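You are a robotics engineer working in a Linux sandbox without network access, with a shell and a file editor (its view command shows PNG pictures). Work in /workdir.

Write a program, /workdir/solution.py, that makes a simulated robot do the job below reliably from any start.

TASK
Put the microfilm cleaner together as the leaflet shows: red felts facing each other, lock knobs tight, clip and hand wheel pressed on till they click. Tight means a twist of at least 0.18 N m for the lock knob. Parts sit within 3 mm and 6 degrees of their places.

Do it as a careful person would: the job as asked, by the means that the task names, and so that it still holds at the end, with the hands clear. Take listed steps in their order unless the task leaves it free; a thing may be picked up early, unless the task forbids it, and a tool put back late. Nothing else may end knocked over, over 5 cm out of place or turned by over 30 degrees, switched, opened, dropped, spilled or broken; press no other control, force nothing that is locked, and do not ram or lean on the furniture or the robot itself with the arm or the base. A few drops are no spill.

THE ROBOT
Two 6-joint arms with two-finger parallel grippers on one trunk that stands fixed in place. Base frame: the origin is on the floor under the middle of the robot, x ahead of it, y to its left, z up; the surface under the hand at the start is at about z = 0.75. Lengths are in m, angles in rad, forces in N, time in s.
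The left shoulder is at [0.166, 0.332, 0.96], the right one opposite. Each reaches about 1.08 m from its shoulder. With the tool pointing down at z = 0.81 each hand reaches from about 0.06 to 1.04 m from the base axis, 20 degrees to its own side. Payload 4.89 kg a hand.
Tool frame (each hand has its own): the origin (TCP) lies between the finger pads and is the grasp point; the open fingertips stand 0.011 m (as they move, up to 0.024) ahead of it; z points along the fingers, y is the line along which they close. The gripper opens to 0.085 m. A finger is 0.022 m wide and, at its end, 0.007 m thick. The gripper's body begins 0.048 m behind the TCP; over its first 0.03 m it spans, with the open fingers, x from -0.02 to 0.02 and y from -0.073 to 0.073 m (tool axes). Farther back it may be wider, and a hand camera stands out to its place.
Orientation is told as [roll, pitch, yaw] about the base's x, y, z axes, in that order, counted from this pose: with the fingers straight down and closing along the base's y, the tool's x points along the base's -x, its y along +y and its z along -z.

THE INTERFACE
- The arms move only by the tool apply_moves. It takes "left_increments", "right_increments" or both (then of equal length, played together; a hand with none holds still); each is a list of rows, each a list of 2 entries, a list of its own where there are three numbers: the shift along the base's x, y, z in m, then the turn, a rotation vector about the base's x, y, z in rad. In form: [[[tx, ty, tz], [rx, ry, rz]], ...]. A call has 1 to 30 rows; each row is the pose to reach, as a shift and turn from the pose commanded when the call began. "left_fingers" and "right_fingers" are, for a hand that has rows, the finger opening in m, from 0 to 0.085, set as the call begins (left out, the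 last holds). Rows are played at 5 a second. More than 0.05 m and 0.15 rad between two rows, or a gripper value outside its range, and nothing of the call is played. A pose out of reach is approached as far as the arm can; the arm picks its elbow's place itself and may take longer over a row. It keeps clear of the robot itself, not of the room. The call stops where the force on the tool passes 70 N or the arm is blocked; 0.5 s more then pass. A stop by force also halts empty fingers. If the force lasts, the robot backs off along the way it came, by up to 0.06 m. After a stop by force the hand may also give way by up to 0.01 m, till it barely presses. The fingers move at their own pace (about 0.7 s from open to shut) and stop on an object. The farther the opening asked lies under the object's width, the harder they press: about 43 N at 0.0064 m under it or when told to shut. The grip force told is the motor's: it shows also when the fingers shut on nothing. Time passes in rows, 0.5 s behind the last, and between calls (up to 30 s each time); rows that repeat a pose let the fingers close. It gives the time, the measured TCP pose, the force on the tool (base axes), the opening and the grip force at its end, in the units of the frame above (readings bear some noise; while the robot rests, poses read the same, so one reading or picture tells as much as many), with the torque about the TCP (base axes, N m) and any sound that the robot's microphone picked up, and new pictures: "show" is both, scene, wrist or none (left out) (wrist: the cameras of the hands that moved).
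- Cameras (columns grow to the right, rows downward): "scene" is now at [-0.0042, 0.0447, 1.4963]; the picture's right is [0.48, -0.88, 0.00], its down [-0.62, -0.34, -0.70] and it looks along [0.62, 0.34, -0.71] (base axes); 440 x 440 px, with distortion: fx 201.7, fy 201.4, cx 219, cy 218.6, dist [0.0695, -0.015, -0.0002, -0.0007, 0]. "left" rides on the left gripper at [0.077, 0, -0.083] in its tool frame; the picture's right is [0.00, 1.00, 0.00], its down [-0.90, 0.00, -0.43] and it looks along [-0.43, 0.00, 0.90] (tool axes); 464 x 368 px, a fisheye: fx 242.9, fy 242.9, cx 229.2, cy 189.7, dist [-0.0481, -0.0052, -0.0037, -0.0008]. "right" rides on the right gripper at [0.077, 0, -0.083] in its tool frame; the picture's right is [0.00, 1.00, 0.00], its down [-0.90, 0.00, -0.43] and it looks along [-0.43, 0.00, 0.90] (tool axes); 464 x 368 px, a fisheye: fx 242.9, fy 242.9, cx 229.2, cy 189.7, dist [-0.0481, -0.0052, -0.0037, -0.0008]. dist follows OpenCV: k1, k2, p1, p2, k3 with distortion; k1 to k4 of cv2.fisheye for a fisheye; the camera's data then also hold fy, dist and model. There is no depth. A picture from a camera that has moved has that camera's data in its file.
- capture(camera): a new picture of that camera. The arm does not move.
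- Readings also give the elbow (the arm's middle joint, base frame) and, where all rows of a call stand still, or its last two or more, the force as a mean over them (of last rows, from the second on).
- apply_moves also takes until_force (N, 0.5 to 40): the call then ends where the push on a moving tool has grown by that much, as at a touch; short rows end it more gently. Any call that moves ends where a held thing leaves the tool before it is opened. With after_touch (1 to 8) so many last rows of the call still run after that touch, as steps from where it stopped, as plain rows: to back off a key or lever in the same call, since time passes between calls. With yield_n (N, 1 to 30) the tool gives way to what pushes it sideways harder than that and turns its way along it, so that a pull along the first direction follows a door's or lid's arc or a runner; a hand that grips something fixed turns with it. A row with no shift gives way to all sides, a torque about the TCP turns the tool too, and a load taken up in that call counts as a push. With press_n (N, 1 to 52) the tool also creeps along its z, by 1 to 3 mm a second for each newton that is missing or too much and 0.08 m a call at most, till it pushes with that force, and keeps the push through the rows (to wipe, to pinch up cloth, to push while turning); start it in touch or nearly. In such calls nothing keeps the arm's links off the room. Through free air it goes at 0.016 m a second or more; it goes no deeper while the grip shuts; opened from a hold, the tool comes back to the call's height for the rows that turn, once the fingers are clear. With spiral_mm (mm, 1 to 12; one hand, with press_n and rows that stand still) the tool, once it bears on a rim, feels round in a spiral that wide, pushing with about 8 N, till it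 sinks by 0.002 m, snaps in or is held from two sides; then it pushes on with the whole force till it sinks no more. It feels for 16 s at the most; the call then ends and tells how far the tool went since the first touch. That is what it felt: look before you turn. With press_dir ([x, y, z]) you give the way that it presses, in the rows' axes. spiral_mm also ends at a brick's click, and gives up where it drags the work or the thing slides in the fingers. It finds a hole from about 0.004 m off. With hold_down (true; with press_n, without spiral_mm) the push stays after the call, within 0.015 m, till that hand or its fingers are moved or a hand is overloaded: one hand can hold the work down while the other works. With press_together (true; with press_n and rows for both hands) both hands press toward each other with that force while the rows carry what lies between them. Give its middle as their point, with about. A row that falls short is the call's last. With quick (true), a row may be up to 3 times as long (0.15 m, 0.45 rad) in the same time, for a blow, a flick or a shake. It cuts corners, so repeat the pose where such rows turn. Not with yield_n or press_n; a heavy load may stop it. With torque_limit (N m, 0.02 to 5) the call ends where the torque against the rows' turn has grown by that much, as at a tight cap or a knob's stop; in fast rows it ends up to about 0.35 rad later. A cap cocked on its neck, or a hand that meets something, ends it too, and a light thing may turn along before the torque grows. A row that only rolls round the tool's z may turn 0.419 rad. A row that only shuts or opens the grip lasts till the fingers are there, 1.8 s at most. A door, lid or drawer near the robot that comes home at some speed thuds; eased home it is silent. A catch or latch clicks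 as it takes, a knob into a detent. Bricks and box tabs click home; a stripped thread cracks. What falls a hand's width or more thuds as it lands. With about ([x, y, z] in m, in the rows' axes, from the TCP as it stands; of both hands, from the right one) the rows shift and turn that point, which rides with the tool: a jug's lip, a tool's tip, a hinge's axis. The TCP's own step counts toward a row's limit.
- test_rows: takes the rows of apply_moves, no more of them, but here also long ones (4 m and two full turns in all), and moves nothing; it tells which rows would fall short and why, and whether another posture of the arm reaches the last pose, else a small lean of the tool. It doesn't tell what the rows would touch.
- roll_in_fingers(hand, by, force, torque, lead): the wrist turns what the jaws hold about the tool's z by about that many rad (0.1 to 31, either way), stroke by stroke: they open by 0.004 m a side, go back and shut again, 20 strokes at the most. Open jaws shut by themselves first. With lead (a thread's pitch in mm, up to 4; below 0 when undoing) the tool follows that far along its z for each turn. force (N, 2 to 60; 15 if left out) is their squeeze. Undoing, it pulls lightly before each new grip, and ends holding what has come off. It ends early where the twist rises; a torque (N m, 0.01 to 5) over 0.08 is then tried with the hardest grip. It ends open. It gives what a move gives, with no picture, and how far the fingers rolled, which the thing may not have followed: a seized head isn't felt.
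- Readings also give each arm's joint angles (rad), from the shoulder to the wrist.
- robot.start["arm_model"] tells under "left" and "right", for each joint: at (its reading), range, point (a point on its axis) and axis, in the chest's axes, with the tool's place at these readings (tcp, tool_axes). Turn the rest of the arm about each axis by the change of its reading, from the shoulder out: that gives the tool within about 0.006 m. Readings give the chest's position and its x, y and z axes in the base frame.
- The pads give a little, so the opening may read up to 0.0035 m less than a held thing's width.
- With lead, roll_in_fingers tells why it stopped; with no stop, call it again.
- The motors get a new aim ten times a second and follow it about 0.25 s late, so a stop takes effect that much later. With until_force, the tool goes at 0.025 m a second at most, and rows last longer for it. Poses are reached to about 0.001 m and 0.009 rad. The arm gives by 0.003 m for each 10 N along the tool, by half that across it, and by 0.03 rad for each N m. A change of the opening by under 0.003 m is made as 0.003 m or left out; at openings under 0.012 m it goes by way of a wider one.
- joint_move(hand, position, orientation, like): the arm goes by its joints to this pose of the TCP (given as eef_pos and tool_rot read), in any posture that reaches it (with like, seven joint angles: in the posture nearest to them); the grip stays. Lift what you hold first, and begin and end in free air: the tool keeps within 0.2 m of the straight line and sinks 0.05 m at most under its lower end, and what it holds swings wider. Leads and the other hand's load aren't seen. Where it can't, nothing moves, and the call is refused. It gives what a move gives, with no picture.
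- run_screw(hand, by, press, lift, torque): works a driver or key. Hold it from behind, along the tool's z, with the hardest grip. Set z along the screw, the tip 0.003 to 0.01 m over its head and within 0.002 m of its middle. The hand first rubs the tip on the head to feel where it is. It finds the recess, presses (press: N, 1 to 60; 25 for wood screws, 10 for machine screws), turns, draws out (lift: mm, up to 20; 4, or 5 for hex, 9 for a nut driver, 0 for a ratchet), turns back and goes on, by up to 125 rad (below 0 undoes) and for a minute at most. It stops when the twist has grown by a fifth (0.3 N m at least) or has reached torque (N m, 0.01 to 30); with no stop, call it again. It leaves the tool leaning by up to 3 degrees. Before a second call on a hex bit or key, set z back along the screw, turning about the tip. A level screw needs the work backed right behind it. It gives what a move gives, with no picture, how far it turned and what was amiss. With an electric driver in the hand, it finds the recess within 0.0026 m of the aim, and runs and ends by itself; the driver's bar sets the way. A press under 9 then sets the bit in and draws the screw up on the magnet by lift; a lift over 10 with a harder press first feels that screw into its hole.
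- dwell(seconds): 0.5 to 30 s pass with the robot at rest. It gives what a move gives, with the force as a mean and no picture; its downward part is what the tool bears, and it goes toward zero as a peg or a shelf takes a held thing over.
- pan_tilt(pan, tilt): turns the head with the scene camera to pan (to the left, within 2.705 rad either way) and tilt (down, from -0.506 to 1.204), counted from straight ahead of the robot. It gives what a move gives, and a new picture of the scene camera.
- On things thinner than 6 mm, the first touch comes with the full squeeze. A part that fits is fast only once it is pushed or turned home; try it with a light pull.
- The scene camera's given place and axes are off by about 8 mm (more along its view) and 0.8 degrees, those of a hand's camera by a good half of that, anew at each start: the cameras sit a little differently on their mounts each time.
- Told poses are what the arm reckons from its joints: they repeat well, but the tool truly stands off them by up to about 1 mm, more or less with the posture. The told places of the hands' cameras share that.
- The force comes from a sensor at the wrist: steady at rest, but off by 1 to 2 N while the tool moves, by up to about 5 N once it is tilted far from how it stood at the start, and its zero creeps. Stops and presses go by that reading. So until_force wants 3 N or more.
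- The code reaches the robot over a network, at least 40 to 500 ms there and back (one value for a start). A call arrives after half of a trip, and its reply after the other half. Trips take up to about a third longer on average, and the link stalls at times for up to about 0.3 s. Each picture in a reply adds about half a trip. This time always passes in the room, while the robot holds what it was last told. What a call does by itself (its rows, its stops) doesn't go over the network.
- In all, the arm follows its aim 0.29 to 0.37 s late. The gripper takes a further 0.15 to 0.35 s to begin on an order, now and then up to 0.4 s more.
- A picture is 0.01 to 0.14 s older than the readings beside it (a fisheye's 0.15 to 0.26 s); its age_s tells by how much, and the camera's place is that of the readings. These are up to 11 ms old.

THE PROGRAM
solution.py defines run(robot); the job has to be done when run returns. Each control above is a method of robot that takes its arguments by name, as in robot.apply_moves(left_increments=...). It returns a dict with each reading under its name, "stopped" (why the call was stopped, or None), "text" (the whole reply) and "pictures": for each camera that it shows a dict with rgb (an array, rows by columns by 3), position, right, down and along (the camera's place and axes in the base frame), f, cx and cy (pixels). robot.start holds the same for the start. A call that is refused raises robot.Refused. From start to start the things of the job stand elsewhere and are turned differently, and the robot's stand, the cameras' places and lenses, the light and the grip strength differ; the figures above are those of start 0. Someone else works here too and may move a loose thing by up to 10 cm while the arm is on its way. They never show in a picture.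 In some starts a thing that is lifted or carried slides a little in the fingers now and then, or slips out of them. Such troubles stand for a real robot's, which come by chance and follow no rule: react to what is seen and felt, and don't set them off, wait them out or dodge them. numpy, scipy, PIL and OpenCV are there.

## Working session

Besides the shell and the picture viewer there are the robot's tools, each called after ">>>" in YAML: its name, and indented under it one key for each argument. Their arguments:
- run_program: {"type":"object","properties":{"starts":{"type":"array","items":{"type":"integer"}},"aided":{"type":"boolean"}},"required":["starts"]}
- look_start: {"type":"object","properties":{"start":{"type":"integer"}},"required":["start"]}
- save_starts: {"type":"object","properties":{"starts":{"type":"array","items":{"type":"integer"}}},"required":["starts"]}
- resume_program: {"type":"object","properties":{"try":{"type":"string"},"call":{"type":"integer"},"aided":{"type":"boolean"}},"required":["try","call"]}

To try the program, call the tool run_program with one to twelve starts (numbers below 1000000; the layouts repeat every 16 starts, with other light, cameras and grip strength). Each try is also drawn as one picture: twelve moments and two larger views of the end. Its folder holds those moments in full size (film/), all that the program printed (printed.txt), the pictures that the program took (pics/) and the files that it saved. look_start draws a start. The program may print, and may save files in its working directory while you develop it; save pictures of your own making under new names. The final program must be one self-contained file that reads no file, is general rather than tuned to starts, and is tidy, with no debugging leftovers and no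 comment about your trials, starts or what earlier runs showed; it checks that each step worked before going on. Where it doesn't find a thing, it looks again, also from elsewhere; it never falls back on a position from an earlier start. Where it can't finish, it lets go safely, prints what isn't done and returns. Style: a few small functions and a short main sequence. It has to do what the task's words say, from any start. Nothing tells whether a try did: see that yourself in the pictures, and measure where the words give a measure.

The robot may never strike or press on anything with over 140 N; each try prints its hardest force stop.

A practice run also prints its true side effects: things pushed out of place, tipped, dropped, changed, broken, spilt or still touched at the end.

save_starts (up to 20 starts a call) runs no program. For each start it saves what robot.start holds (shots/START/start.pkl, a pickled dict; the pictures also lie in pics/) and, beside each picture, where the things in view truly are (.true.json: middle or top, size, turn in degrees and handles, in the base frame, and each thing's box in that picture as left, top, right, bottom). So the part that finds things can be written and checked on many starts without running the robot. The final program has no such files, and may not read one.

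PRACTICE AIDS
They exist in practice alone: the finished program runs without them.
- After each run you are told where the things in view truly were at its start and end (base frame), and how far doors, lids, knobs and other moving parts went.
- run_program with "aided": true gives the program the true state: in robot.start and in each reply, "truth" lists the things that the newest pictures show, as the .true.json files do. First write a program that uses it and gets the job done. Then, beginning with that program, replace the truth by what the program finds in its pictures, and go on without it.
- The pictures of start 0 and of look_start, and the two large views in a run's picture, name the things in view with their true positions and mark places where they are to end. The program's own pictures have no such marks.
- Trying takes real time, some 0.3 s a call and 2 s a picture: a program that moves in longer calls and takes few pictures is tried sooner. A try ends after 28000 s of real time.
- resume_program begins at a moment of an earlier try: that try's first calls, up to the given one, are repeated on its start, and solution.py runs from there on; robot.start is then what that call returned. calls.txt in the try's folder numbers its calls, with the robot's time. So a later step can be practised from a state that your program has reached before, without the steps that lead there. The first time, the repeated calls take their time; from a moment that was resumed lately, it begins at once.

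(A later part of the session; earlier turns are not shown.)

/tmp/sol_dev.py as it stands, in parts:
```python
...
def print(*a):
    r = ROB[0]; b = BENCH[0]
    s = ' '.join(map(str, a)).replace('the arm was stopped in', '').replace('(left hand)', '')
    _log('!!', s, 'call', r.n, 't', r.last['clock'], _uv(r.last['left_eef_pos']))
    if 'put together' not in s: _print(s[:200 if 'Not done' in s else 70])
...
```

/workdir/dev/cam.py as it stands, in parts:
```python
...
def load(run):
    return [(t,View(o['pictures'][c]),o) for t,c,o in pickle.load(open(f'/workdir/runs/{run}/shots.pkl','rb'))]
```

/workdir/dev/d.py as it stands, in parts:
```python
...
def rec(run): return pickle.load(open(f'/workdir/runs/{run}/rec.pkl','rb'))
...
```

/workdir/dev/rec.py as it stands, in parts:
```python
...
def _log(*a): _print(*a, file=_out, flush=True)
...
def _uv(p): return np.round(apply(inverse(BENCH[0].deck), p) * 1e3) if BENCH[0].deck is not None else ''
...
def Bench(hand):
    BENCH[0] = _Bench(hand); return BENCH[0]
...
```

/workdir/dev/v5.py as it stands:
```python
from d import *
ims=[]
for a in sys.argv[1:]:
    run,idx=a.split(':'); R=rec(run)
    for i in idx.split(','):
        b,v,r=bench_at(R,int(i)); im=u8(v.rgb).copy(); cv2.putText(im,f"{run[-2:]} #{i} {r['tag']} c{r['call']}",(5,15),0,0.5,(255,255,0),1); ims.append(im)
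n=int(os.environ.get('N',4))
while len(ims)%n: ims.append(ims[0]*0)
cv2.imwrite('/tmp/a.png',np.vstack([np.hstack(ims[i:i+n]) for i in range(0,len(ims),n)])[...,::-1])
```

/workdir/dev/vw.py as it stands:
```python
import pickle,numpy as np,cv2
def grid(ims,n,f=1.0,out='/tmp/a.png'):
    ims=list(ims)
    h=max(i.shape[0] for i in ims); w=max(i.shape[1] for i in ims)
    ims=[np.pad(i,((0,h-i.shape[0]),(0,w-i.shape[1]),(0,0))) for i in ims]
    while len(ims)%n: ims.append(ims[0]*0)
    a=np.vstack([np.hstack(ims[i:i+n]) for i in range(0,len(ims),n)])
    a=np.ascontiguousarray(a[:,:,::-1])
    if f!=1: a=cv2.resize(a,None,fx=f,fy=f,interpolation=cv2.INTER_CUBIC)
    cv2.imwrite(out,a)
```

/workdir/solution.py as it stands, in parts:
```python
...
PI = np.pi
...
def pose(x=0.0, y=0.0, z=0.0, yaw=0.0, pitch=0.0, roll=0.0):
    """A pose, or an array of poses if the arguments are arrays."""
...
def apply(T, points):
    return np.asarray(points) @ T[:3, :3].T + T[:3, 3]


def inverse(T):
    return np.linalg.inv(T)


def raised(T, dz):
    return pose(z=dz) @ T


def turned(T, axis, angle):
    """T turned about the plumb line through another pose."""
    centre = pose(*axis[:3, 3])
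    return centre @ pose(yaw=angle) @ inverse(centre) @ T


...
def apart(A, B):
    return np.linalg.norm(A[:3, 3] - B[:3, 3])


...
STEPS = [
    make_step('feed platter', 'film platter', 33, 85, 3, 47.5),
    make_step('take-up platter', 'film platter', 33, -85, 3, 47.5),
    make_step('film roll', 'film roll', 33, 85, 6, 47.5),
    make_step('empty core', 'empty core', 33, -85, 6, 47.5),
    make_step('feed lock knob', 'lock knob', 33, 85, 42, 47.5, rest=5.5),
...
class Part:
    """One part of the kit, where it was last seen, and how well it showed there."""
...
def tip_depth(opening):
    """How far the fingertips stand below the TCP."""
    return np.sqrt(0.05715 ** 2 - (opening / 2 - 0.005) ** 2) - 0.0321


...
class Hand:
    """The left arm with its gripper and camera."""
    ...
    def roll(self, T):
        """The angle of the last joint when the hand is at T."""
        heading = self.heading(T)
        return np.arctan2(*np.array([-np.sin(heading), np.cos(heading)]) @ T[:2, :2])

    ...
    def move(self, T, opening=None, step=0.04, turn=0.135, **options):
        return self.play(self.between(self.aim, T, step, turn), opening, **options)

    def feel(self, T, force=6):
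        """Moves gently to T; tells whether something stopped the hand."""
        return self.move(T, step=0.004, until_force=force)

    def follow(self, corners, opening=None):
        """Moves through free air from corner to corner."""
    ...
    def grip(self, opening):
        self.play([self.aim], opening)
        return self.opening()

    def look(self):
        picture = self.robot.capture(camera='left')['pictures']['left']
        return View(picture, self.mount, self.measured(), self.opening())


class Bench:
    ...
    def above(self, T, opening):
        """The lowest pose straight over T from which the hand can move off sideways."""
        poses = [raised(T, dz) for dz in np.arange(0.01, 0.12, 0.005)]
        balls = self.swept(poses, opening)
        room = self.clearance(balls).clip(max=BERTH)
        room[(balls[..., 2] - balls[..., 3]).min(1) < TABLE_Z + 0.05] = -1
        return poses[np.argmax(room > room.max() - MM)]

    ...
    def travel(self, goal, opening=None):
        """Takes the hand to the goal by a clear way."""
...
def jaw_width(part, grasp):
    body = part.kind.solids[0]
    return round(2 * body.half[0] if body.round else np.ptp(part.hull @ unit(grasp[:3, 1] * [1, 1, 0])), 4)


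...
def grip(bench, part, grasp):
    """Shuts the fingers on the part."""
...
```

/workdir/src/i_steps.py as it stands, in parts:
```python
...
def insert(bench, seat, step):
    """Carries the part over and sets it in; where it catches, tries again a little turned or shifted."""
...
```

View /tmp/a.png

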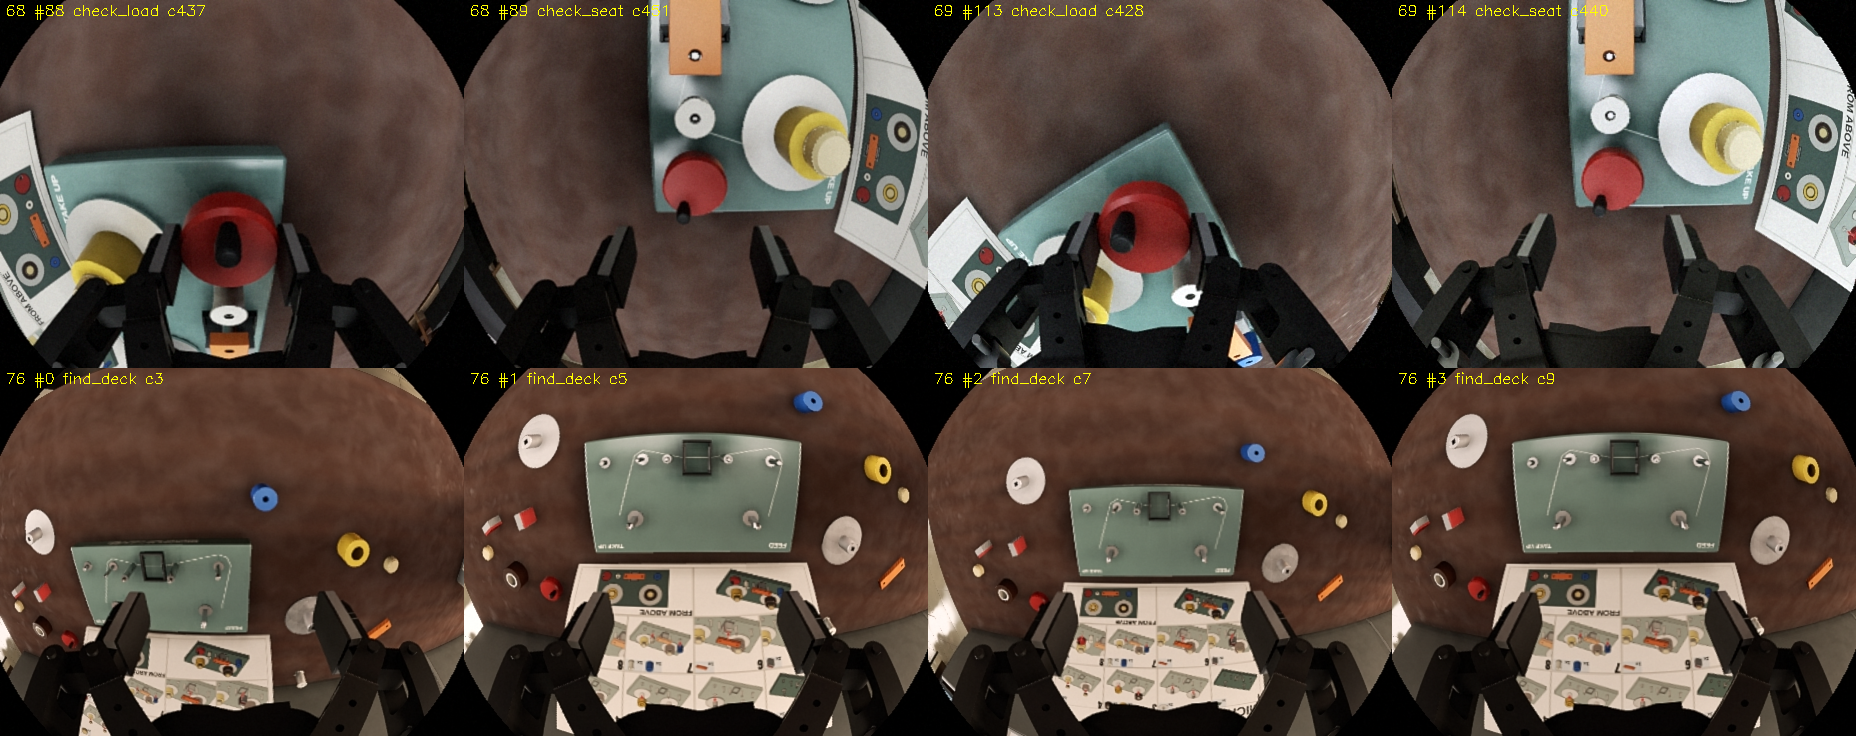

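```bash
cd /workdir && awk '/^lock knob/{f=1} f' runs/015_start77/log.txt | cut -c1-170 | head -24; echo == 78;  awk '/^felt/{f=1} f' runs/015_start78/log.txt | cut -c1-190 | head -44
```

```text
lock knob t 170.9 call 102 #35 spot [122. 458. -21.] -> [122. 458. -21.] views 1 | true [ 0.4  1.3 -0. ] tilt 0/0 loose 8
    measure 0.63  | true [ 0.4  1.1 -0.1] tilt 0/0
    measure 0.67  | true [ 0.3  1.  -0.2] tilt 0/0
    load 0.45 #38 SLID [-5.2 -0.1 -1.6] rot [-0.  -5.2 -0. ]  | true [ 4.8 -0.4 -6. ] tilt 0/5
    lower False [-0.7 -3.2  5.4] call 115
    load 0.81 #39 SLID [ 4.5 -0.  -5.1] rot [-0.   2.7  0. ]  | true [ 0.3 -0.5 -0.2] tilt 5/3
    lower True [-0.3  0.3 -0.1] call 120
    twist False [0.07, 0.06, -0.01] -0.3
!! feed lock knob: the knob does not come tight call 184 t 360.5 [33. 85. 80.]
lock knob t 377.3 call 191 #42 spot [33. 85. 51.] -> None loose 7
lock knob t 391.8 call 197 #45 spot [ -96. -378.  -21.] -> [ -96. -378.  -21.] views 3 | true [-0.   0.5 -0. ] tilt 0/0 loose 7
    measure 0.69  | true [ 0.4  0.2 -0. ] tilt 0/0
    measure 0.7  | true [ 0.3  0.2 -0.1] tilt 0/0
    load 0.82 #48   | true [ 0.7 -0.6 -0.2] tilt 0/0
    lower False [ 3.  -0.  12.5] call 210
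    load 0.81 #49   | true [ 0.7 -0.1 -0. ] tilt 0/0
    lower False [ 3.3 -0.3 12.6] call 217
!! feed lock knob: the part does not go in call 218 t 458.1 [37. 85. 97.]
lock knob t 487.6 call 231 #52 spot [ 50. 240. -20.] -> [ 50. 240. -21.] views 3 | true [-0.3  0.8  0.3] tilt 0/0 loose 7
    measure 0.8  | true [0.8 0.5 0.2] tilt 0/0
    measure 0.81  | true [0.7 0.5 0.1] tilt 0/0
    load 0.73 #55   | true [-0.1 -0.4  0.1] tilt 0/0
    lower False [ 0.5 -2.7 12.2] call 244
    load 0.73 #56   | true [-0.4 -0.5  0.3] tilt 0/0
== 78
felt pad block t 483.2 call 252 #53 spot [ -40. -205.  -10.] -> [ -40. -205.  -10.] views 3 | true [0.8 0.8 0.5] tilt 0/0 dyaw 0.2 loose 6
    ferry 0.15 0.15 [-130. -270.  -29.]
    measure 0.92  | true [ 0.9 -0.1  0.9] tilt 0/0 dyaw 0.2
    measure 0.93  | true [ 0.8 -0.1  0.8] tilt 0/0 dyaw 0.2
    load 1.0 #56   | true [-0.1 -0.9  0.5] tilt 0/0 dyaw -0.1
felt pad block t 523.5 call 270 #59 spot [-130. -270.   -9.] -> [-130. -271.  -10.] views 1 | true [-0.1  1.   1.1] tilt 0/0 dyaw 0.6 loose 6
    measure 0.9  | true [-0.6  0.5  1. ] tilt 0/0 dyaw 0.1
    measure 0.86  | true [-0.5  0.7  0.9] tilt 0/0 dyaw 0.4
    load 0.97 #62   | true [-0.1  0.3  2. ] tilt 0/0 dyaw -0.0
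    lower True [ 0.1  0.2 -0.4] call 283
    sits True 0.72 #63  | true [-0.7  0.6  1. ] tilt 0/0 dyaw -0.2
felt pad block t 569.2 call 293 #66 spot [ 165. -387.  -10.] -> [ 164. -387.  -10.] views 3 | true [0.1 0.6 1. ] tilt 0/0 dyaw 1.3 loose 5
    measure 0.86  | true [0.6 0.1 0.9] tilt 0/0 dyaw 0.6
    measure 0.83  | true [0.5 0.1 0.8] tilt 0/0 dyaw 0.4
    load 0.6 #69 SLID [-3.2  0.1  1.1] rot [ 0.  -5.6 -0. ]  | true [ 2.1 -0.2 -3.6] tilt 2/5 dyaw -0.3
    lower False [-1.6  0.3 10.7] call 306
    load 0.64 #70   | true [ 1.7  0.5 -3.9] tilt 3/0 dyaw -0.3
    lower False [-2.2 -0.6 43.1] call 311
    load 0.68 #71   | true [ 1.5 -0.5 -3.2] tilt 3/0 dyaw -0.3
    lower False [-2.4  0.4  5.4] call 318
!! near felt: the part does not go in call 319 t 619.3 [-68.   5.  99.]
felt pad block t 647.0 call 332 #74 spot [-160.    0.   -9.] -> [-157.   -1.   -9.] views 3 | true [-0.   0.8  0.6] tilt 0/0 dyaw 0.6 loose 5
    measure 0.91  | true [0.7 0.5 0.4] tilt 0/0 dyaw 0.4
    measure 0.88  | true [0.7 0.5 0.5] tilt 0/0 dyaw 0.4
    load 0.96 #77   | true [0.6 0.5 0.9] tilt 0/0 dyaw -0.4
    lower True [-0.3  0.3  0.4] call 345
    sits True 0.79 #78  | true [1.2 0.6 1. ] tilt 0/0 dyaw 0.8
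    sits [False] 0.49 #78  | true [-19.6   0.7   1.2] tilt 0/0 dyaw -179.2
!! near felt: the far felt has been pushed out of its place call 349 t 676.6 [-66.   5. 101.]
felt pad block t 690.9 call 356 #81 spot [-44.   5.  20.] -> [-64.   5.  20.] views 3 | true [0.3 1.2 1. ] tilt 0/0 dyaw 0.8 loose 6
    ferry 0.45 0.45 [-160.   -0.  -29.]
    measure 0.76  | true [1.8 0.5 0.1] tilt 0/2 dyaw 0.8
    measure 0.72  | true [1.7 0.4 0.2] tilt 0/2 dyaw 0.9
    load 0.8 #84 SLID [2.3 0.1 0.5] rot [-0.   4.8 -0. ]  | true [ 0.8 -0.1 -0.7] tilt 2/5 dyaw 0.0
felt pad block t 734.0 call 374 #87 spot [-22.   3.  18.] -> [-22.   3.  18.] views 3 | true [-0.1  0.8 -0.4] tilt 110/111 dyaw 0.1 loose 6
    ferry 0.11 0.11 [-190.  180.   -5.]
    measure 0.79  | true [ 0.5 -0.1  0.2] tilt 110/111 dyaw -0.2
    measure 0.8  | true [ 0.5 -0.1  0.3] tilt 110/111 dyaw 0.9
    load 0.89 #90   | true [ 0.6 -0.3  1.2] tilt 111/112 dyaw 0.2
felt pad block t 775.2 call 392 #93 spot [-196.  198.  -12.] -> [-197.  201.  -19.] views 3 | true [-1.1  0.2  0.1] tilt 90/88 dyaw 8.1 loose 6
    ferry 0.51 1.05 [-250.  270.  -29.]
    measure 0.69  | true [-0.8 -0.1  0.7] tilt 90/90 dyaw -0.1
    measure 0.71  | true [-0.8  0.1  0.9] tilt 90/90 dyaw -0.3
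!! far felt:  row 24 : the held thing left the tool; the commanded pose is now the measured one call 400 t 798.4 [-253.  281.   57.]
```

```bash
cd /workdir && echo == 79;  awk '/^felt/{f=1} f' runs/015_start79/log.txt | cut -c1-170 | head -30; echo == 72;  awk '/^felt/{f=1} f' runs/015_start72/log.txt | cut -c1-170 | grep -v "None loose" | head -70
```

```text
== 79
felt pad block t 477.6 call 268 #48 spot [  48. -322.  -10.] -> [  49. -322.  -10.] views 1 | true [ 0.1 -0.7  0. ] tilt 0/0 dyaw 0.0 loose 6
    measure 0.9  | true [ 0.1 -0.6 -0.2] tilt 0/0 dyaw 0.2
    measure 0.88  | true [ 0.1 -0.4 -0.5] tilt 0/0 dyaw 0.1
    load 0.88 #51   | true [ 1.   0.  -0.1] tilt 0/0 dyaw -1.1
    lower True [-0.1 -0.2  0.4] call 281
    sits True 0.72 #52  | true [-0.   0.1  0. ] tilt 0/0 dyaw 0.8
felt pad block t 511.8 call 289 #54 spot [ -22. -360.   -9.] -> [ -22. -359.  -10.] views 1 | true [-0.5 -1.4  0.2] tilt 0/0 dyaw -0.9 loose 5
    measure 0.86  | true [-0.7  0.9 -0.4] tilt 0/0 dyaw 0.8
    measure 0.84  | true [-0.7  0.6 -0.7] tilt 0/0 dyaw 0.8
    load 0.76 #57   | true [0.2 0.1 0.1] tilt 0/0 dyaw -0.2
    lower True [-0.1  0.1  1.1] call 302
    sits True 0.77 #58  | true [0.8 0.2 0. ] tilt 0/0 dyaw -0.2
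    sits False 0.51 #58  | true [1.  0.1 0. ] tilt 0/0 dyaw -0.2
!! near felt: the far felt has been pushed out of its place call 306 t 544.4 [-66.   5. 101.]
felt pad block t 557.6 call 313 #61 spot [-44.   5.  20.] -> [-65.   5.  21.] views 3 | true [ 0.6  1.1 -0.7] tilt 0/0 dyaw -0.0 loose 5
    ferry 0.0 0.0 [-160.  120.  -30.]
    measure 0.69  | true [-0.1 -1.5 -0.7] tilt 0/0 dyaw 0.1
!! far felt: the fingers met something on their way down call 317 t 570.8 [-64.   6.  63.]
felt pad block t 586.8 call 324 #65 spot [-65.   5.  21.] -> None loose 5
felt pad block t 604.2 call 330 #68 spot [-212. -135.  -14.] -> None loose 4
felt pad block t 619.9 call 336 #71 spot [-234. -178.  -36.] -> None loose 4
felt pad block t 650.5 call 352 #79 spot [-10.   4. -10.] -> None loose 4
felt pad block t 667.9 call 358 #82 spot [ 92. 130. -10.] -> None loose 4
!! far felt: the part was not found call 358 t 667.9 [ 71. 157. 102.]
felt pad block t 684.1 call 365 #85 spot [-65.   5.  21.] -> None loose 5
felt pad block t 701.4 call 371 #88 spot [-220. -143.  -22.] -> None loose 4
felt pad block t 716.5 call 377 #91 spot [-236. -182.  -38.] -> None loose 4
felt pad block t 747.5 call 393 #99 spot [-94. -44. -10.] -> [-45.   6.  20.] views 3 | true [ 2.   2.1 -1.1] tilt 0/0 dyaw -0.1 loose 5
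    sits [False] 0.76 #100  | true [ 2.   2.1 -1.1] tilt 0/0 dyaw -0.1
!! far felt: the part does not sit in its place call 395 t 751.1 [-109.  -13.  122.]
== 72
felt pad block t 486.6 call 283 #53 spot [-151. -121.  -10.] -> [-151. -120.  -10.] views 1 | true [ 0.8 -0.6  0.9] tilt 0/0 dyaw 1.4 loose 5
    ferry 0.0 0.0 [-160. -120.  -29.]
    measure 0.83  | true [ 0.7 -0.6  1. ] tilt 0/0 dyaw -0.0
    measure 0.81  | true [ 0.6 -0.7  1. ] tilt 0/0 dyaw 0.1
    load 0.74 #56   | true [ 0.5 -0.7  1.3] tilt 0/0 dyaw -0.5
felt pad block t 511.2 call 297 #57 spot [-160. -120.   -9.] -> [-160. -120.  -10.] views 1 | true [ 0.3 -0.5  0.9] tilt 0/0 dyaw -1.0 loose 5
    measure 0.81  | true [0.  0.1 0.8] tilt 0/0 dyaw -1.3
    measure 0.78  | true [0.3 0.2 1.1] tilt 0/0 dyaw -0.6
!! far felt:  row 6 : the held thing left the tool; the commanded pose is now the measured one call 305 t 527.0 [-121.  -80.   71.]
felt pad block t 544.5 call 314 #62 spot [-122.  -79.   45.] -> [-146. -138.  -18.] views 3 | true [ 1.3  0.8 -0.7] tilt 90/85 dyaw -4.9 loose 5
    ferry 0.45 1.05 [-190.  -60.  -29.]
    measure 0.68  | true [-0.9 -1.7 -0.3] tilt 90/90 dyaw -2.4
    measure 0.69  | true [-0.9 -1.6  0.4] tilt 90/90 dyaw -1.6
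!! far felt: the part slipped out of the fingers call 321 t 561.8 [-151. -162.   34.]
felt pad block t 583.0 call 330 #67 spot [-146. -138.   12.] -> [-145. -143.  -16.] views 3 | true [-0.5  0.3 -2.9] tilt 90/89 dyaw -12.2 loose 5
    ferry 0.53 1.05 [-190. -180.  -29.]
    measure 0.6  | true [-0.9 -0.6 -0.7] tilt 90/89 dyaw -10.7
    measure 0.71  | true [-0.9 -1.4  0.1] tilt 90/91 dyaw -1.3
!! far felt:  row 14 : the held thing left the tool; the commanded pose is now the measured one call 338 t 606.5 [-171. -162.   59.]
felt pad block t 625.9 call 347 #72 spot [-179. -169.   27.] -> [-234. -151.  -18.] views 3 | true [ 0.4  0.7 -0.7] tilt 90/91 dyaw -0.4 loose 5
    ferry 0.02 0.02 [-190. -120.  -18.]
    measure 0.77  | true [ 1.1 -0.2 -0.6] tilt 90/90 dyaw 0.0
    measure 0.77  | true [ 1.2 -0.3 -0.4] tilt 90/89 dyaw 0.8
    load 0.7 #75   | true [ 1.2  0.3 -0.4] tilt 92/91 dyaw -0.1
felt pad block t 662.1 call 365 #78 spot [-210. -117.  -18.] -> [-209. -117.  -15.] views 3 | true [-1.1  0.5 -3.9] tilt 90/78 dyaw -179.7 loose 5
    ferry 0.57 0.79 [-190.  -60.  -29.]
    measure 0.69  | true [ 2.1 -0.4 -2. ] tilt 90/80 dyaw 179.6
    measure 0.72  | true [ 1.6 -0.4 -1.5] tilt 90/81 dyaw -179.7
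    load 0.78 #81 SLID [ 1.4  0.6 -2.6] rot [-0.  -1.5  0.1]  | true [-0.8 -0.9  1.1] tilt 170/1 dyaw -179.6
felt pad block t 704.6 call 383 #84 spot [-190.  -60.   -9.] -> [-191.  -61.   -9.] views 3 | true [ 1.4 -0.1  0. ] tilt 180/0 dyaw -178.8 loose 5
    measure 0.79  | true [-0.6 -1.2  0.5] tilt 180/0 dyaw -179.2
    measure 0.76  | true [-0.5 -1.1  0.6] tilt 180/0 dyaw -179.0
    load 0.85 #87 SLID [ 0.7  0.9 -0.9] rot [-0.   0.3  0. ]  | true [0.2 0.  2.3] tilt 180/1 dyaw -179.2
    lower False [-0.5 -0.5  5.9] call 396
    load 0.76 #88   | true [-0.6 -0.7  2.4] tilt 180/0 dyaw -179.8
    lower False [0.3 0.2 4.9] call 403
    load 0.73 #89   | true [-0.5 -0.3  2.2] tilt 180/0 dyaw -179.8
    lower False [ 0.  -0.   5.2] call 410
!! far felt: the part does not go in call 411 t 751.3 [-45.   4.  81.]
felt pad block t 778.2 call 424 #92 spot [-160.    0.   -9.] -> [-160.   -1.   -9.] views 3 | true [0.6 0.6 0.2] tilt 180/0 dyaw -179.1 loose 5
    measure 0.82  | true [ 0.8 -0.2  0.3] tilt 180/0 dyaw -179.2
    measure 0.81  | true [ 0.9 -0.2  0.3] tilt 180/0 dyaw -179.3
!! far felt: the part slipped out of the fingers call 431 t 792.0 [-159.   -1.   66.]
felt pad block t 808.9 call 440 #97 spot [-161.   -1.   40.] -> [-160.   -0.  -10.] views 3 | true [ 1.  -0.3  0.5] tilt 180/0 dyaw -178.7 loose 5
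    measure 0.87  | true [ 0.1 -1.1  0.6] tilt 180/0 dyaw -179.2
    measure 0.85  | true [ 0.1 -1.1  0.6] tilt 180/0 dyaw -179.3
    load 0.8 #100 SLID [ 1.1  0.8 -1.1] rot [-0.   0.5  0. ]  | true [-0.4 -0.1  2.2] tilt 180/1 dyaw 179.8
    lower True [ 0.4  0.1 -0.6] call 453
    sits True 0.64 #101  | true [-0.1 -0.   1. ] tilt 180/0 dyaw -180.0
felt pad block t 841.9 call 461 #103 spot [  -4. -257.   -9.] -> [  -2. -258.  -10.] views 1 | true [-0.4 -1.2  1.3] tilt 0/0 dyaw -0.4 loose 4
    measure 0.77  | true [-0.4  0.6  0.6] tilt 0/0 dyaw 1.0
    measure 0.75  | true [-0.3  0.3  0.5] tilt 0/0 dyaw 0.9
    load 0.62 #106 SLID [-1.7  0.3  2.1] rot [ 0.  -4.6 -0. ]  | true [ 1.2  0.5 -0.8] tilt 0/5 dyaw 1.4
    lower True [-0.8 -0.2  3.2] call 474
    sits True 0.65 #107  | true [ 1.8 -0.   0.9] tilt 0/0 dyaw 0.0
    sits True 0.69 #107  | true [ 1.  -0.   0.9] tilt 180/0 dyaw -180.0
pad clip t 889.2 call 484 #110 spot [105. 379. -24.] -> [105. 380. -23.] views 3 | true [0.3 0.7 0.4] tilt 0/0 dyaw 0.2 loose 3
    measure 0.93  | true [0.6 0.4 0.3] tilt 0/0 dyaw 0.2
    measure 0.93  | true [0.6 0.2 0.4] tilt 0/0 dyaw 0.2
    load 0.98 #113 SLID [ 0.5  0.7 -0.9] rot [0.  0.2 0.2]  | true [-0.3 -1.8  1.1] tilt 0/0 dyaw -0.0
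    lower True [-0.8  0.  -0.5] call 497
   [force] 927.2 [-7.6, -0.4, 30.6] press_home do_step
   [heard] 928.5 snap
   [force] 928.5 [-10.0, -0.6, 35.5] press_home do_step
    sits True 0.76 #114  | true [-0.  -0.3  1.1] tilt 0/0 dyaw 0.0
dust roller t 934.9 call 511 #115 spot [-107.  412.  -11.] -> [-106.  411.  -10.] views 1 | true [ 0.7 -0.5  0.6] tilt 0/0 loose 2
    measure 0.95  | true [ 0.6 -0.4  0.7] tilt 0/0
    measure 0.95  | true [ 0.5 -0.4  0.9] tilt 0/0
    load 0.87 #118 SLID [ 1.1  0.6 -0.9] rot [0.1 0.8 0. ]  | true [-0.  -0.5  2.6] tilt 0/1
    lower True [ 0.1  0.4 -1.1] call 522
```

```bash
cd /workdir && cat > dev/mk.py <<'EOF'
"""python3 dev/mk.py RUN CALL exp.py : solution.py that takes up RUN's state at CALL and runs exp(bench)"""
from d import *
import base64
run,call,exp=sys.argv[1],int(sys.argv[2]),sys.argv[3]
R=rec(run); r=[x for x in R['rec'] if x['call']<=call][-1]
s=int(run.split('start')[1]); st=pickle.load(open(f'shots/{s%16}/start.pkl','rb'))
S=dict(R['extra'],loose=r['loose'],fitted=r['fitted'],target=r['target'],arm=st['arm_model'])
def L(x): return x.tolist() if isinstance(x,(np.ndarray,np.generic)) else {k:L(v) for k,v in x.items()} if isinstance(x,dict) else [L(v) for v in x] if isinstance(x,(list,tuple)) else x
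code=''.join(open(f).read() for f in sorted(glob.glob('src/*.py')))+open('dev/rec.py').read()+f"\nS={L(S)!r}\n"+'''
def _run(robot):
    robot.start = dict(robot.start); robot.start.setdefault('arm_model', S['arm']); robot.start.setdefault('chest position', [0, 0, 0.96])
    if 'left_eef_pos' not in robot.start: robot.start.update(robot.dwell(seconds=0.5))
    robot.last = robot.start
    b = Bench(Hand(robot)); A = np.array
    b.hand.mount, b.deck, b.leaflet, b.divider, b.gains = A(S['mount']), A(S['deck']), A(S['leaflet']), A(S['divider']), A(S['gains'], np.float32)
    b.loose = [Part(n, A(T), s) for n, T, s in S['loose']]; b.fitted = [Part(n, A(T)) for n, T in S['fitted']]
    for p, k in zip(b.fitted, STEPS): p.step = k
    if S['target']:
        n, T, G = S['target']; p = min([p for p in b.loose if p.name == n] or [Part(n, A(T))], key=lambda p: apart(p.T, A(T)))
        b.target = p; p.step = STEPS[len(b.fitted)]
        if G is not None: p.grasp = A(G); p.width = jaw_width(p, p.grasp)
    exp(b)
def tell(b, name, what=''):
    b.hand.look(); h = b.hand.reply
    _log(what, [(np.round(apply(inverse(b.deck), t['centre']) * 1e3, 1).tolist(), t['yaw'], t['tilt']) for t in ROB[0].truth if t['name'] == name], 'hand', _uv(h['left_eef_pos']), h['left_force'], h['left_ft_torque'], h['left_opening'], 'call', ROB[0].n)
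'''+open(exp).read()
open('solution.py','w').write(code)
EOF
mkdir -p dev/x; cat > dev/x/wheel.py <<'EOF'
def exp(b):
    hand, part = b.hand, b.target; n = 'hand wheel'
    part.T = b.deck @ part.step.seat
    tell(b, n, 'lowered')
    hand.grip(part.width + 0.012); tell(b, n, 'opened')
    hand.follow([b.above(hand.aim, part.width + 0.012)]); tell(b, n, 'up')
    x, z = -0.003, 0.019
    touch = min((part.T @ pose(x, 0, z + tip_depth(0), yaw) for yaw in (0, PI)), key=lambda T: abs(hand.roll(T)))
    b.travel(raised(touch, 0.04), 0); tell(b, n, 'over')
    hand.feel(raised(touch, -0.003), force=5); tell(b, n, 'touch')
    while 'snap' not in hand.heard and hand.reply['left_force'][2] < 52:
        hand.move(raised(hand.aim, -0.003), step=0.0015); tell(b, n, 'press')
    hand.follow([raised(touch, 0.04)]); tell(b, n, 'up')
    # can it be turned?
    T = min((part.T @ pose(0, 0, part.kind.grip_z, yaw) for yaw in (0, PI)), key=lambda T: abs(hand.roll(T)))
    b.travel(raised(T, 0.04), 0.066); hand.feel(T); tell(b, n, 'round'); hand.grip(0); tell(b, n, 'gripped')
    for k in range(4):
        hand.move(turned(hand.aim, part.T, 0.1)); tell(b, n, 'turned')
    hand.grip(0.062); tell(b, n, 'opened'); hand.follow([raised(hand.aim, 0.05)]); tell(b, n, 'up')
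    hand.robot.dwell(seconds=10); tell(b, n, 'later')
EOF
python3 dev/mk.py 015_start68 439 dev/x/wheel.py && python3 dev/v5.py 015_start77:37,38,39,40,41,42,47,48
```

```text
(no output)
```

>>> resume_program:
  try: "015_start68"
  call: 439
  aided: true

```text
start 68: the program ran to its end; ended at 810 s after 40 calls; force stops 0; side effects: none; picture: runs/016_start68/film.png
truly, at the start (base frame, m): film platter middle [0.592, 0.628, 0.769], turned -176.0 degrees; film platter middle [0.442, 0.117, 0.769], turned -91.0 degrees; film roll middle [0.699, 0.119, 0.767], turned -149.0 degrees; empty core middle [0.697, 0.777, 0.767], turned -62.0 degrees; guide roller middle [0.867, 0.615, 0.77], turned -87.0 degrees; dust roller middle [0.714, 0.625, 0.769], turned -110.0 degrees; felt pad block middle [0.648, -0.038, 0.77], turned 105.0 degrees; felt pad block middle [0.603, -0.102, 0.77], turned 162.0 degrees; lock knob middle [0.848, 0.696, 0.759], turned 75.0 degrees; lock knob middle [0.807, -0.157, 0.759], turned -144.0 degrees; pad clip middle [0.515, 0.755, 0.756], turned -105.0 degrees; hand wheel middle [0.842, -0.023, 0.77], turned 159.0 degrees; cleaner deck middle [0.66, 0.35, 0.79], turned -90.0 degrees
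truly, at the end (base frame, m): film platter middle [0.693, 0.435, 0.802], turned -179.0 degrees; film platter middle [0.693, 0.265, 0.802], turned -91.0 degrees; film roll middle [0.692, 0.434, 0.803], turned -126.0 degrees; empty core middle [0.693, 0.265, 0.803], turned -106.0 degrees; guide roller middle [0.606, 0.28, 0.803], turned -109.0 degrees; dust roller middle [0.606, 0.46, 0.802], turned -101.0 degrees; felt pad block middle [0.616, 0.355, 0.8], turned 91.0 degrees; felt pad block middle [0.595, 0.355, 0.8], turned -90.0 degrees; lock knob middle [0.693, 0.435, 0.831], turned 136.0 degrees; lock knob middle [0.693, 0.265, 0.831], turned 9.0 degrees; pad clip middle [0.606, 0.355, 0.827], turned -90.0 degrees; hand wheel middle [0.606, 0.224, 0.803], turned -100.0 degrees; cleaner deck middle [0.66, 0.35, 0.79], turned -90.0 degrees; leaflet middle [0.87, 0.356, 0.883], turned -88.0 degrees
truly, parts that move: lamp three post turns from -25 (shut) to 25 (open) degrees: 0 at the start, 0 to 0 on the way, 0 at the end; lamp three shade turns from -50 (shut) to 50 (open) degrees: 0 at the start, 0 to 0 on the way, 0 at the end
```

View /tmp/a.png

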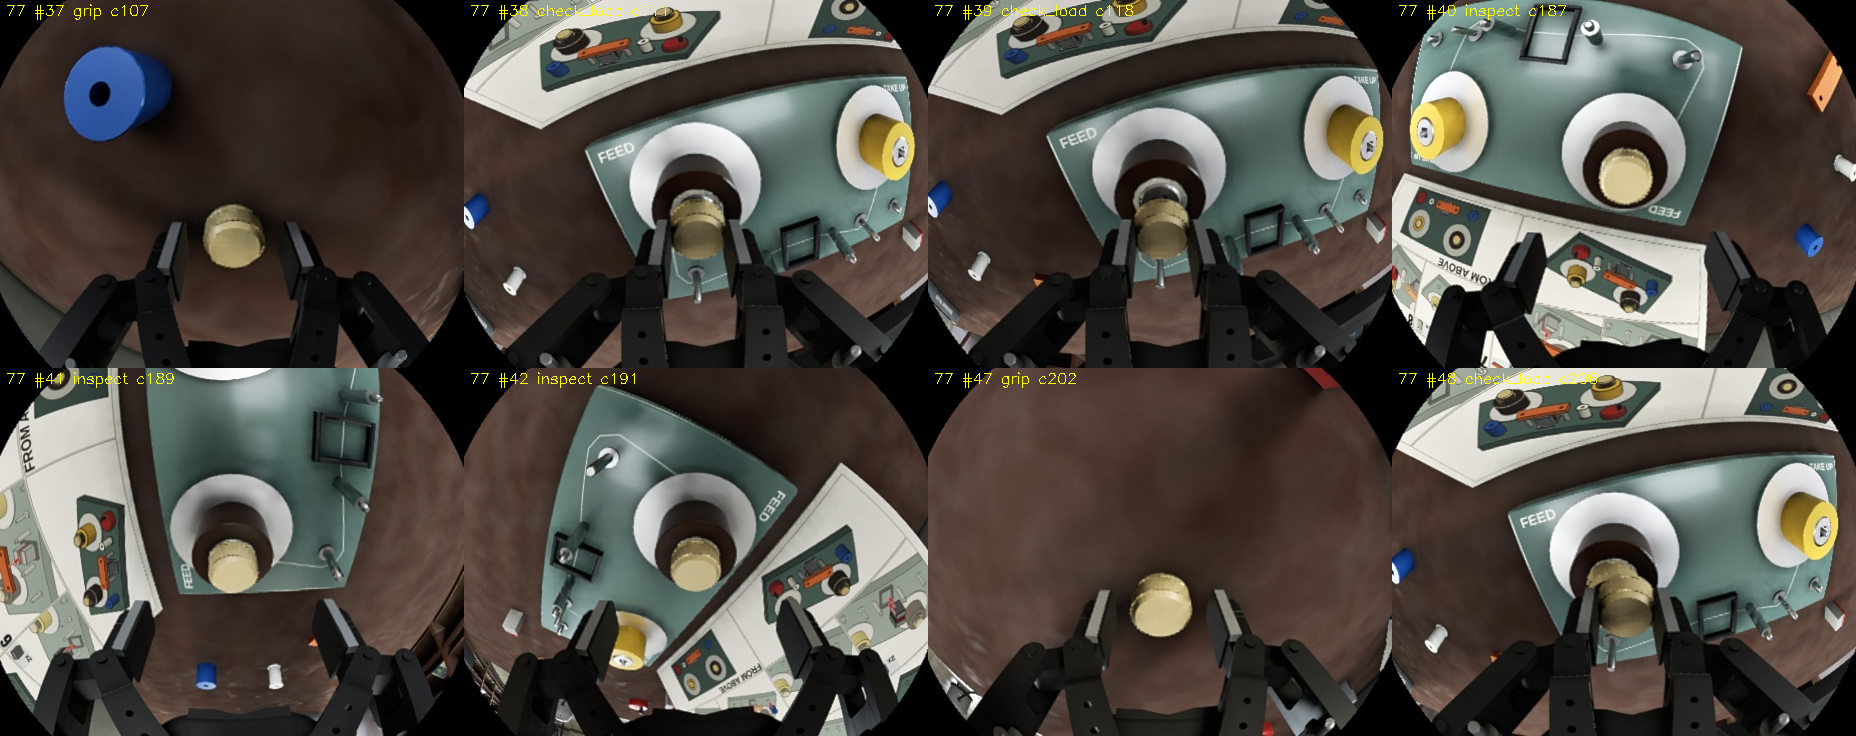

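```bash
cd /workdir; cut -c1-200 runs/016_start68/log.txt; sed -n '118,186p' runs/015_start77/calls.txt | awk '{printf "%s:%s ", $1,$2}'; echo; python3 - <<'EOF'
import sys; sys.path.insert(0,'dev')
from d import *
R=rec('015_start77')
for i in (37,38,39,40,48):
    r=R['rec'][i]; print(i,[(t['name'],t['centre'],t['yaw'],t['tilt']) for t in r['truth'] if t['name'] in('cleaner deck','lock knob')], r['state']['left_opening'])
EOF
```

```text
lowered [([-54.1, -126.3, 23.3], -91.0, 0)] hand [ -54. -127.   32.] [0.5, -0.4, 1.8] [0.05, -0.01, 0.0] 0.0499 call 1
opened [([-54.1, -126.3, 23.3], -91.0, 0)] hand [ -54. -127.   32.] [-0.1, 0.0, 0.7] [0.01, -0.02, 0.01] 0.0629 call 3
up [([-54.1, -126.3, 23.3], -91.0, 0)] hand [ -54. -127.   51.] [0.2, -0.1, -0.5] [0.02, 0.02, -0.01] 0.0629 call 5
over [([-54.1, -126.3, 23.3], -118.0, 0)] hand [ -54. -123.   86.] [0.1, 0.0, -0.1] [0.0, 0.02, 0.0] 0.0 call 7
touch [([-54.1, -127.3, 23.3], -118.0, 0)] hand [ -54. -123.   47.] [-0.4, 0.0, 2.1] [0.03, -0.03, 0.01] 0.0 call 9
press [([-54.1, -127.3, 23.3], -118.0, 0)] hand [ -54. -123.   47.] [-0.5, 0.6, 7.9] [0.02, 0.04, 0.01] 0.0 call 11
press [([-54.1, -126.3, 23.3], -118.0, 0)] hand [ -54. -123.   46.] [-3.1, 1.2, 15.1] [0.03, 0.05, 0.01] 0.0 call 13
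press [([-54.1, -126.3, 23.3], -118.0, 0)] hand [ -54. -123.   46.] [-1.8, 2.3, 21.8] [0.06, 0.05, 0.0] 0.0 call 15
press [([-54.1, -126.3, 23.3], -118.0, 0)] hand [ -54. -123.   46.] [-3.3, 2.5, 26.6] [0.06, 0.03, 0.0] 0.0 call 17
   [heard] 782.7 snap
   [force] 782.7 [-5.1, 3.5, 32.0] exp _run
press [([-54.1, -126.3, 22.3], -118.0, 0)] hand [ -54. -123.   45.] [-5.1, 3.5, 32.0] [0.09, 0.12, 0.0] 0.0 call 19
up [([-54.1, -126.3, 22.3], -118.0, 0)] hand [ -55. -123.   87.] [-0.1, 0.1, -0.3] [0.0, -0.03, -0.02] 0.0 call 21
round [([-54.1, -126.3, 22.3], -118.0, 0)] hand [ -55. -126.   30.] [-0.5, 0.2, 0.8] [-0.02, -0.06, 0.0] 0.0665 call 24
gripped [([-54.1, -126.3, 22.3], -118.0, 0)] hand [ -54. -126.   30.] [3.1, 0.8, 0.6] [0.03, -0.01, -0.01] 0.0499 call 26
turned [([-54.1, -126.3, 22.3], -114.0, 0)] hand [ -54. -126.   30.] [3.3, 0.0, 0.5] [-0.02, 0.0, -0.18] 0.0499 call 28
turned [([-54.1, -126.3, 22.3], -109.0, 0)] hand [ -53. -126.   30.] [3.6, 0.4, 0.9] [-0.09, -0.02, -0.16] 0.0499 call 30
turned [([-54.1, -126.3, 22.3], -104.0, 0)] hand [ -53. -126.   30.] [4.7, -1.6, 0.3] [0.02, -0.03, -0.16] 0.0499 call 32
turned [([-54.1, -126.3, 22.3], -100.0, 0)] hand [ -54. -126.   30.] [4.2, -0.5, 0.6] [0.05, 0.0, -0.15] 0.0499 call 34
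opened [([-54.1, -126.3, 22.3], -100.0, 0)] hand [ -54. -126.   30.] [-0.1, 0.2, 0.7] [-0.02, -0.02, 0.01] 0.0617 call 36
up [([-54.1, -126.3, 22.3], -100.0, 0)] hand [ -55. -126.   80.] [0.5, -0.1, -0.3] [0.03, 0.06, -0.01] 0.0617 call 38
later [([-54.1, -126.3, 22.3], -100.0, 0)] hand [ -55. -126.   80.] [0.5, -0.1, -0.3] [0.03, 0.06, -0.01] 0.0617 call 40
END clock 809.6 cpu 0.4
118:211.1 119:212.3 120:213.6 121:215.2 122:218.7 123:219.9 124:223.4 125:225.0 126:228.5 127:229.8 128:233.6 129:234.9 130:238.5 131:239.8 132:243.5 133:244.8 134:248.8 135:250.1 136:253.7 137:255.0 138:256.8 139:258.4 140:260.2 141:261.7 142:262.7 143:263.8 144:264.9 145:266.1 146:267.2 147:268.4 148:269.7 149:271.9 150:273.2 151:276.8 152:278.1 153:281.8 154:283.1 155:286.6 156:288.0 157:291.5 158:292.7 159:296.3 160:297.7 161:301.2 162:302.6 163:306.1 164:307.5 165:311.0 166:312.8 167:316.4 168:317.8 169:321.3 170:322.7 171:326.2 172:327.6 173:331.1 174:332.4 175:336.0 176:337.3 177:341.3 178:342.6 179:346.2 180:347.9 181:353.9 182:355.6 183:359.2 184:360.5 185:362.5 186:367.7 
37 [('lock knob', [0.781, 0.809, 0.759], 8.0, 0), ('lock knob', [0.564, -0.028, 0.759], -23.0, 0)] 0.0505
38 [('lock knob', [0.692, 0.436, 0.839], 141.0, 0), ('lock knob', [0.564, -0.028, 0.759], -23.0, 0), ('cleaner deck', [0.66, 0.35, 0.79], -90.0, 0)] 0.0295
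39 [('lock knob', [0.687, 0.437, 0.842], 141.0, 5), ('lock knob', [0.564, -0.028, 0.759], -23.0, 0), ('cleaner deck', [0.66, 0.35, 0.79], -90.0, 0)] 0.0295
40 [('lock knob', [0.692, 0.436, 0.831], 100.0, 0), ('lock knob', [0.564, -0.028, 0.759], -23.0, 0), ('cleaner deck', [0.659, 0.351, 0.79], -90.0, 0)] 0.0853
48 [('lock knob', [0.693, 0.443, 0.831], 99.0, 0), ('lock knob', [0.692, 0.436, 0.849], -172.0, 0), ('cleaner deck', [0.661, 0.358, 0.79], -89.0, 0)] 0.0295
```

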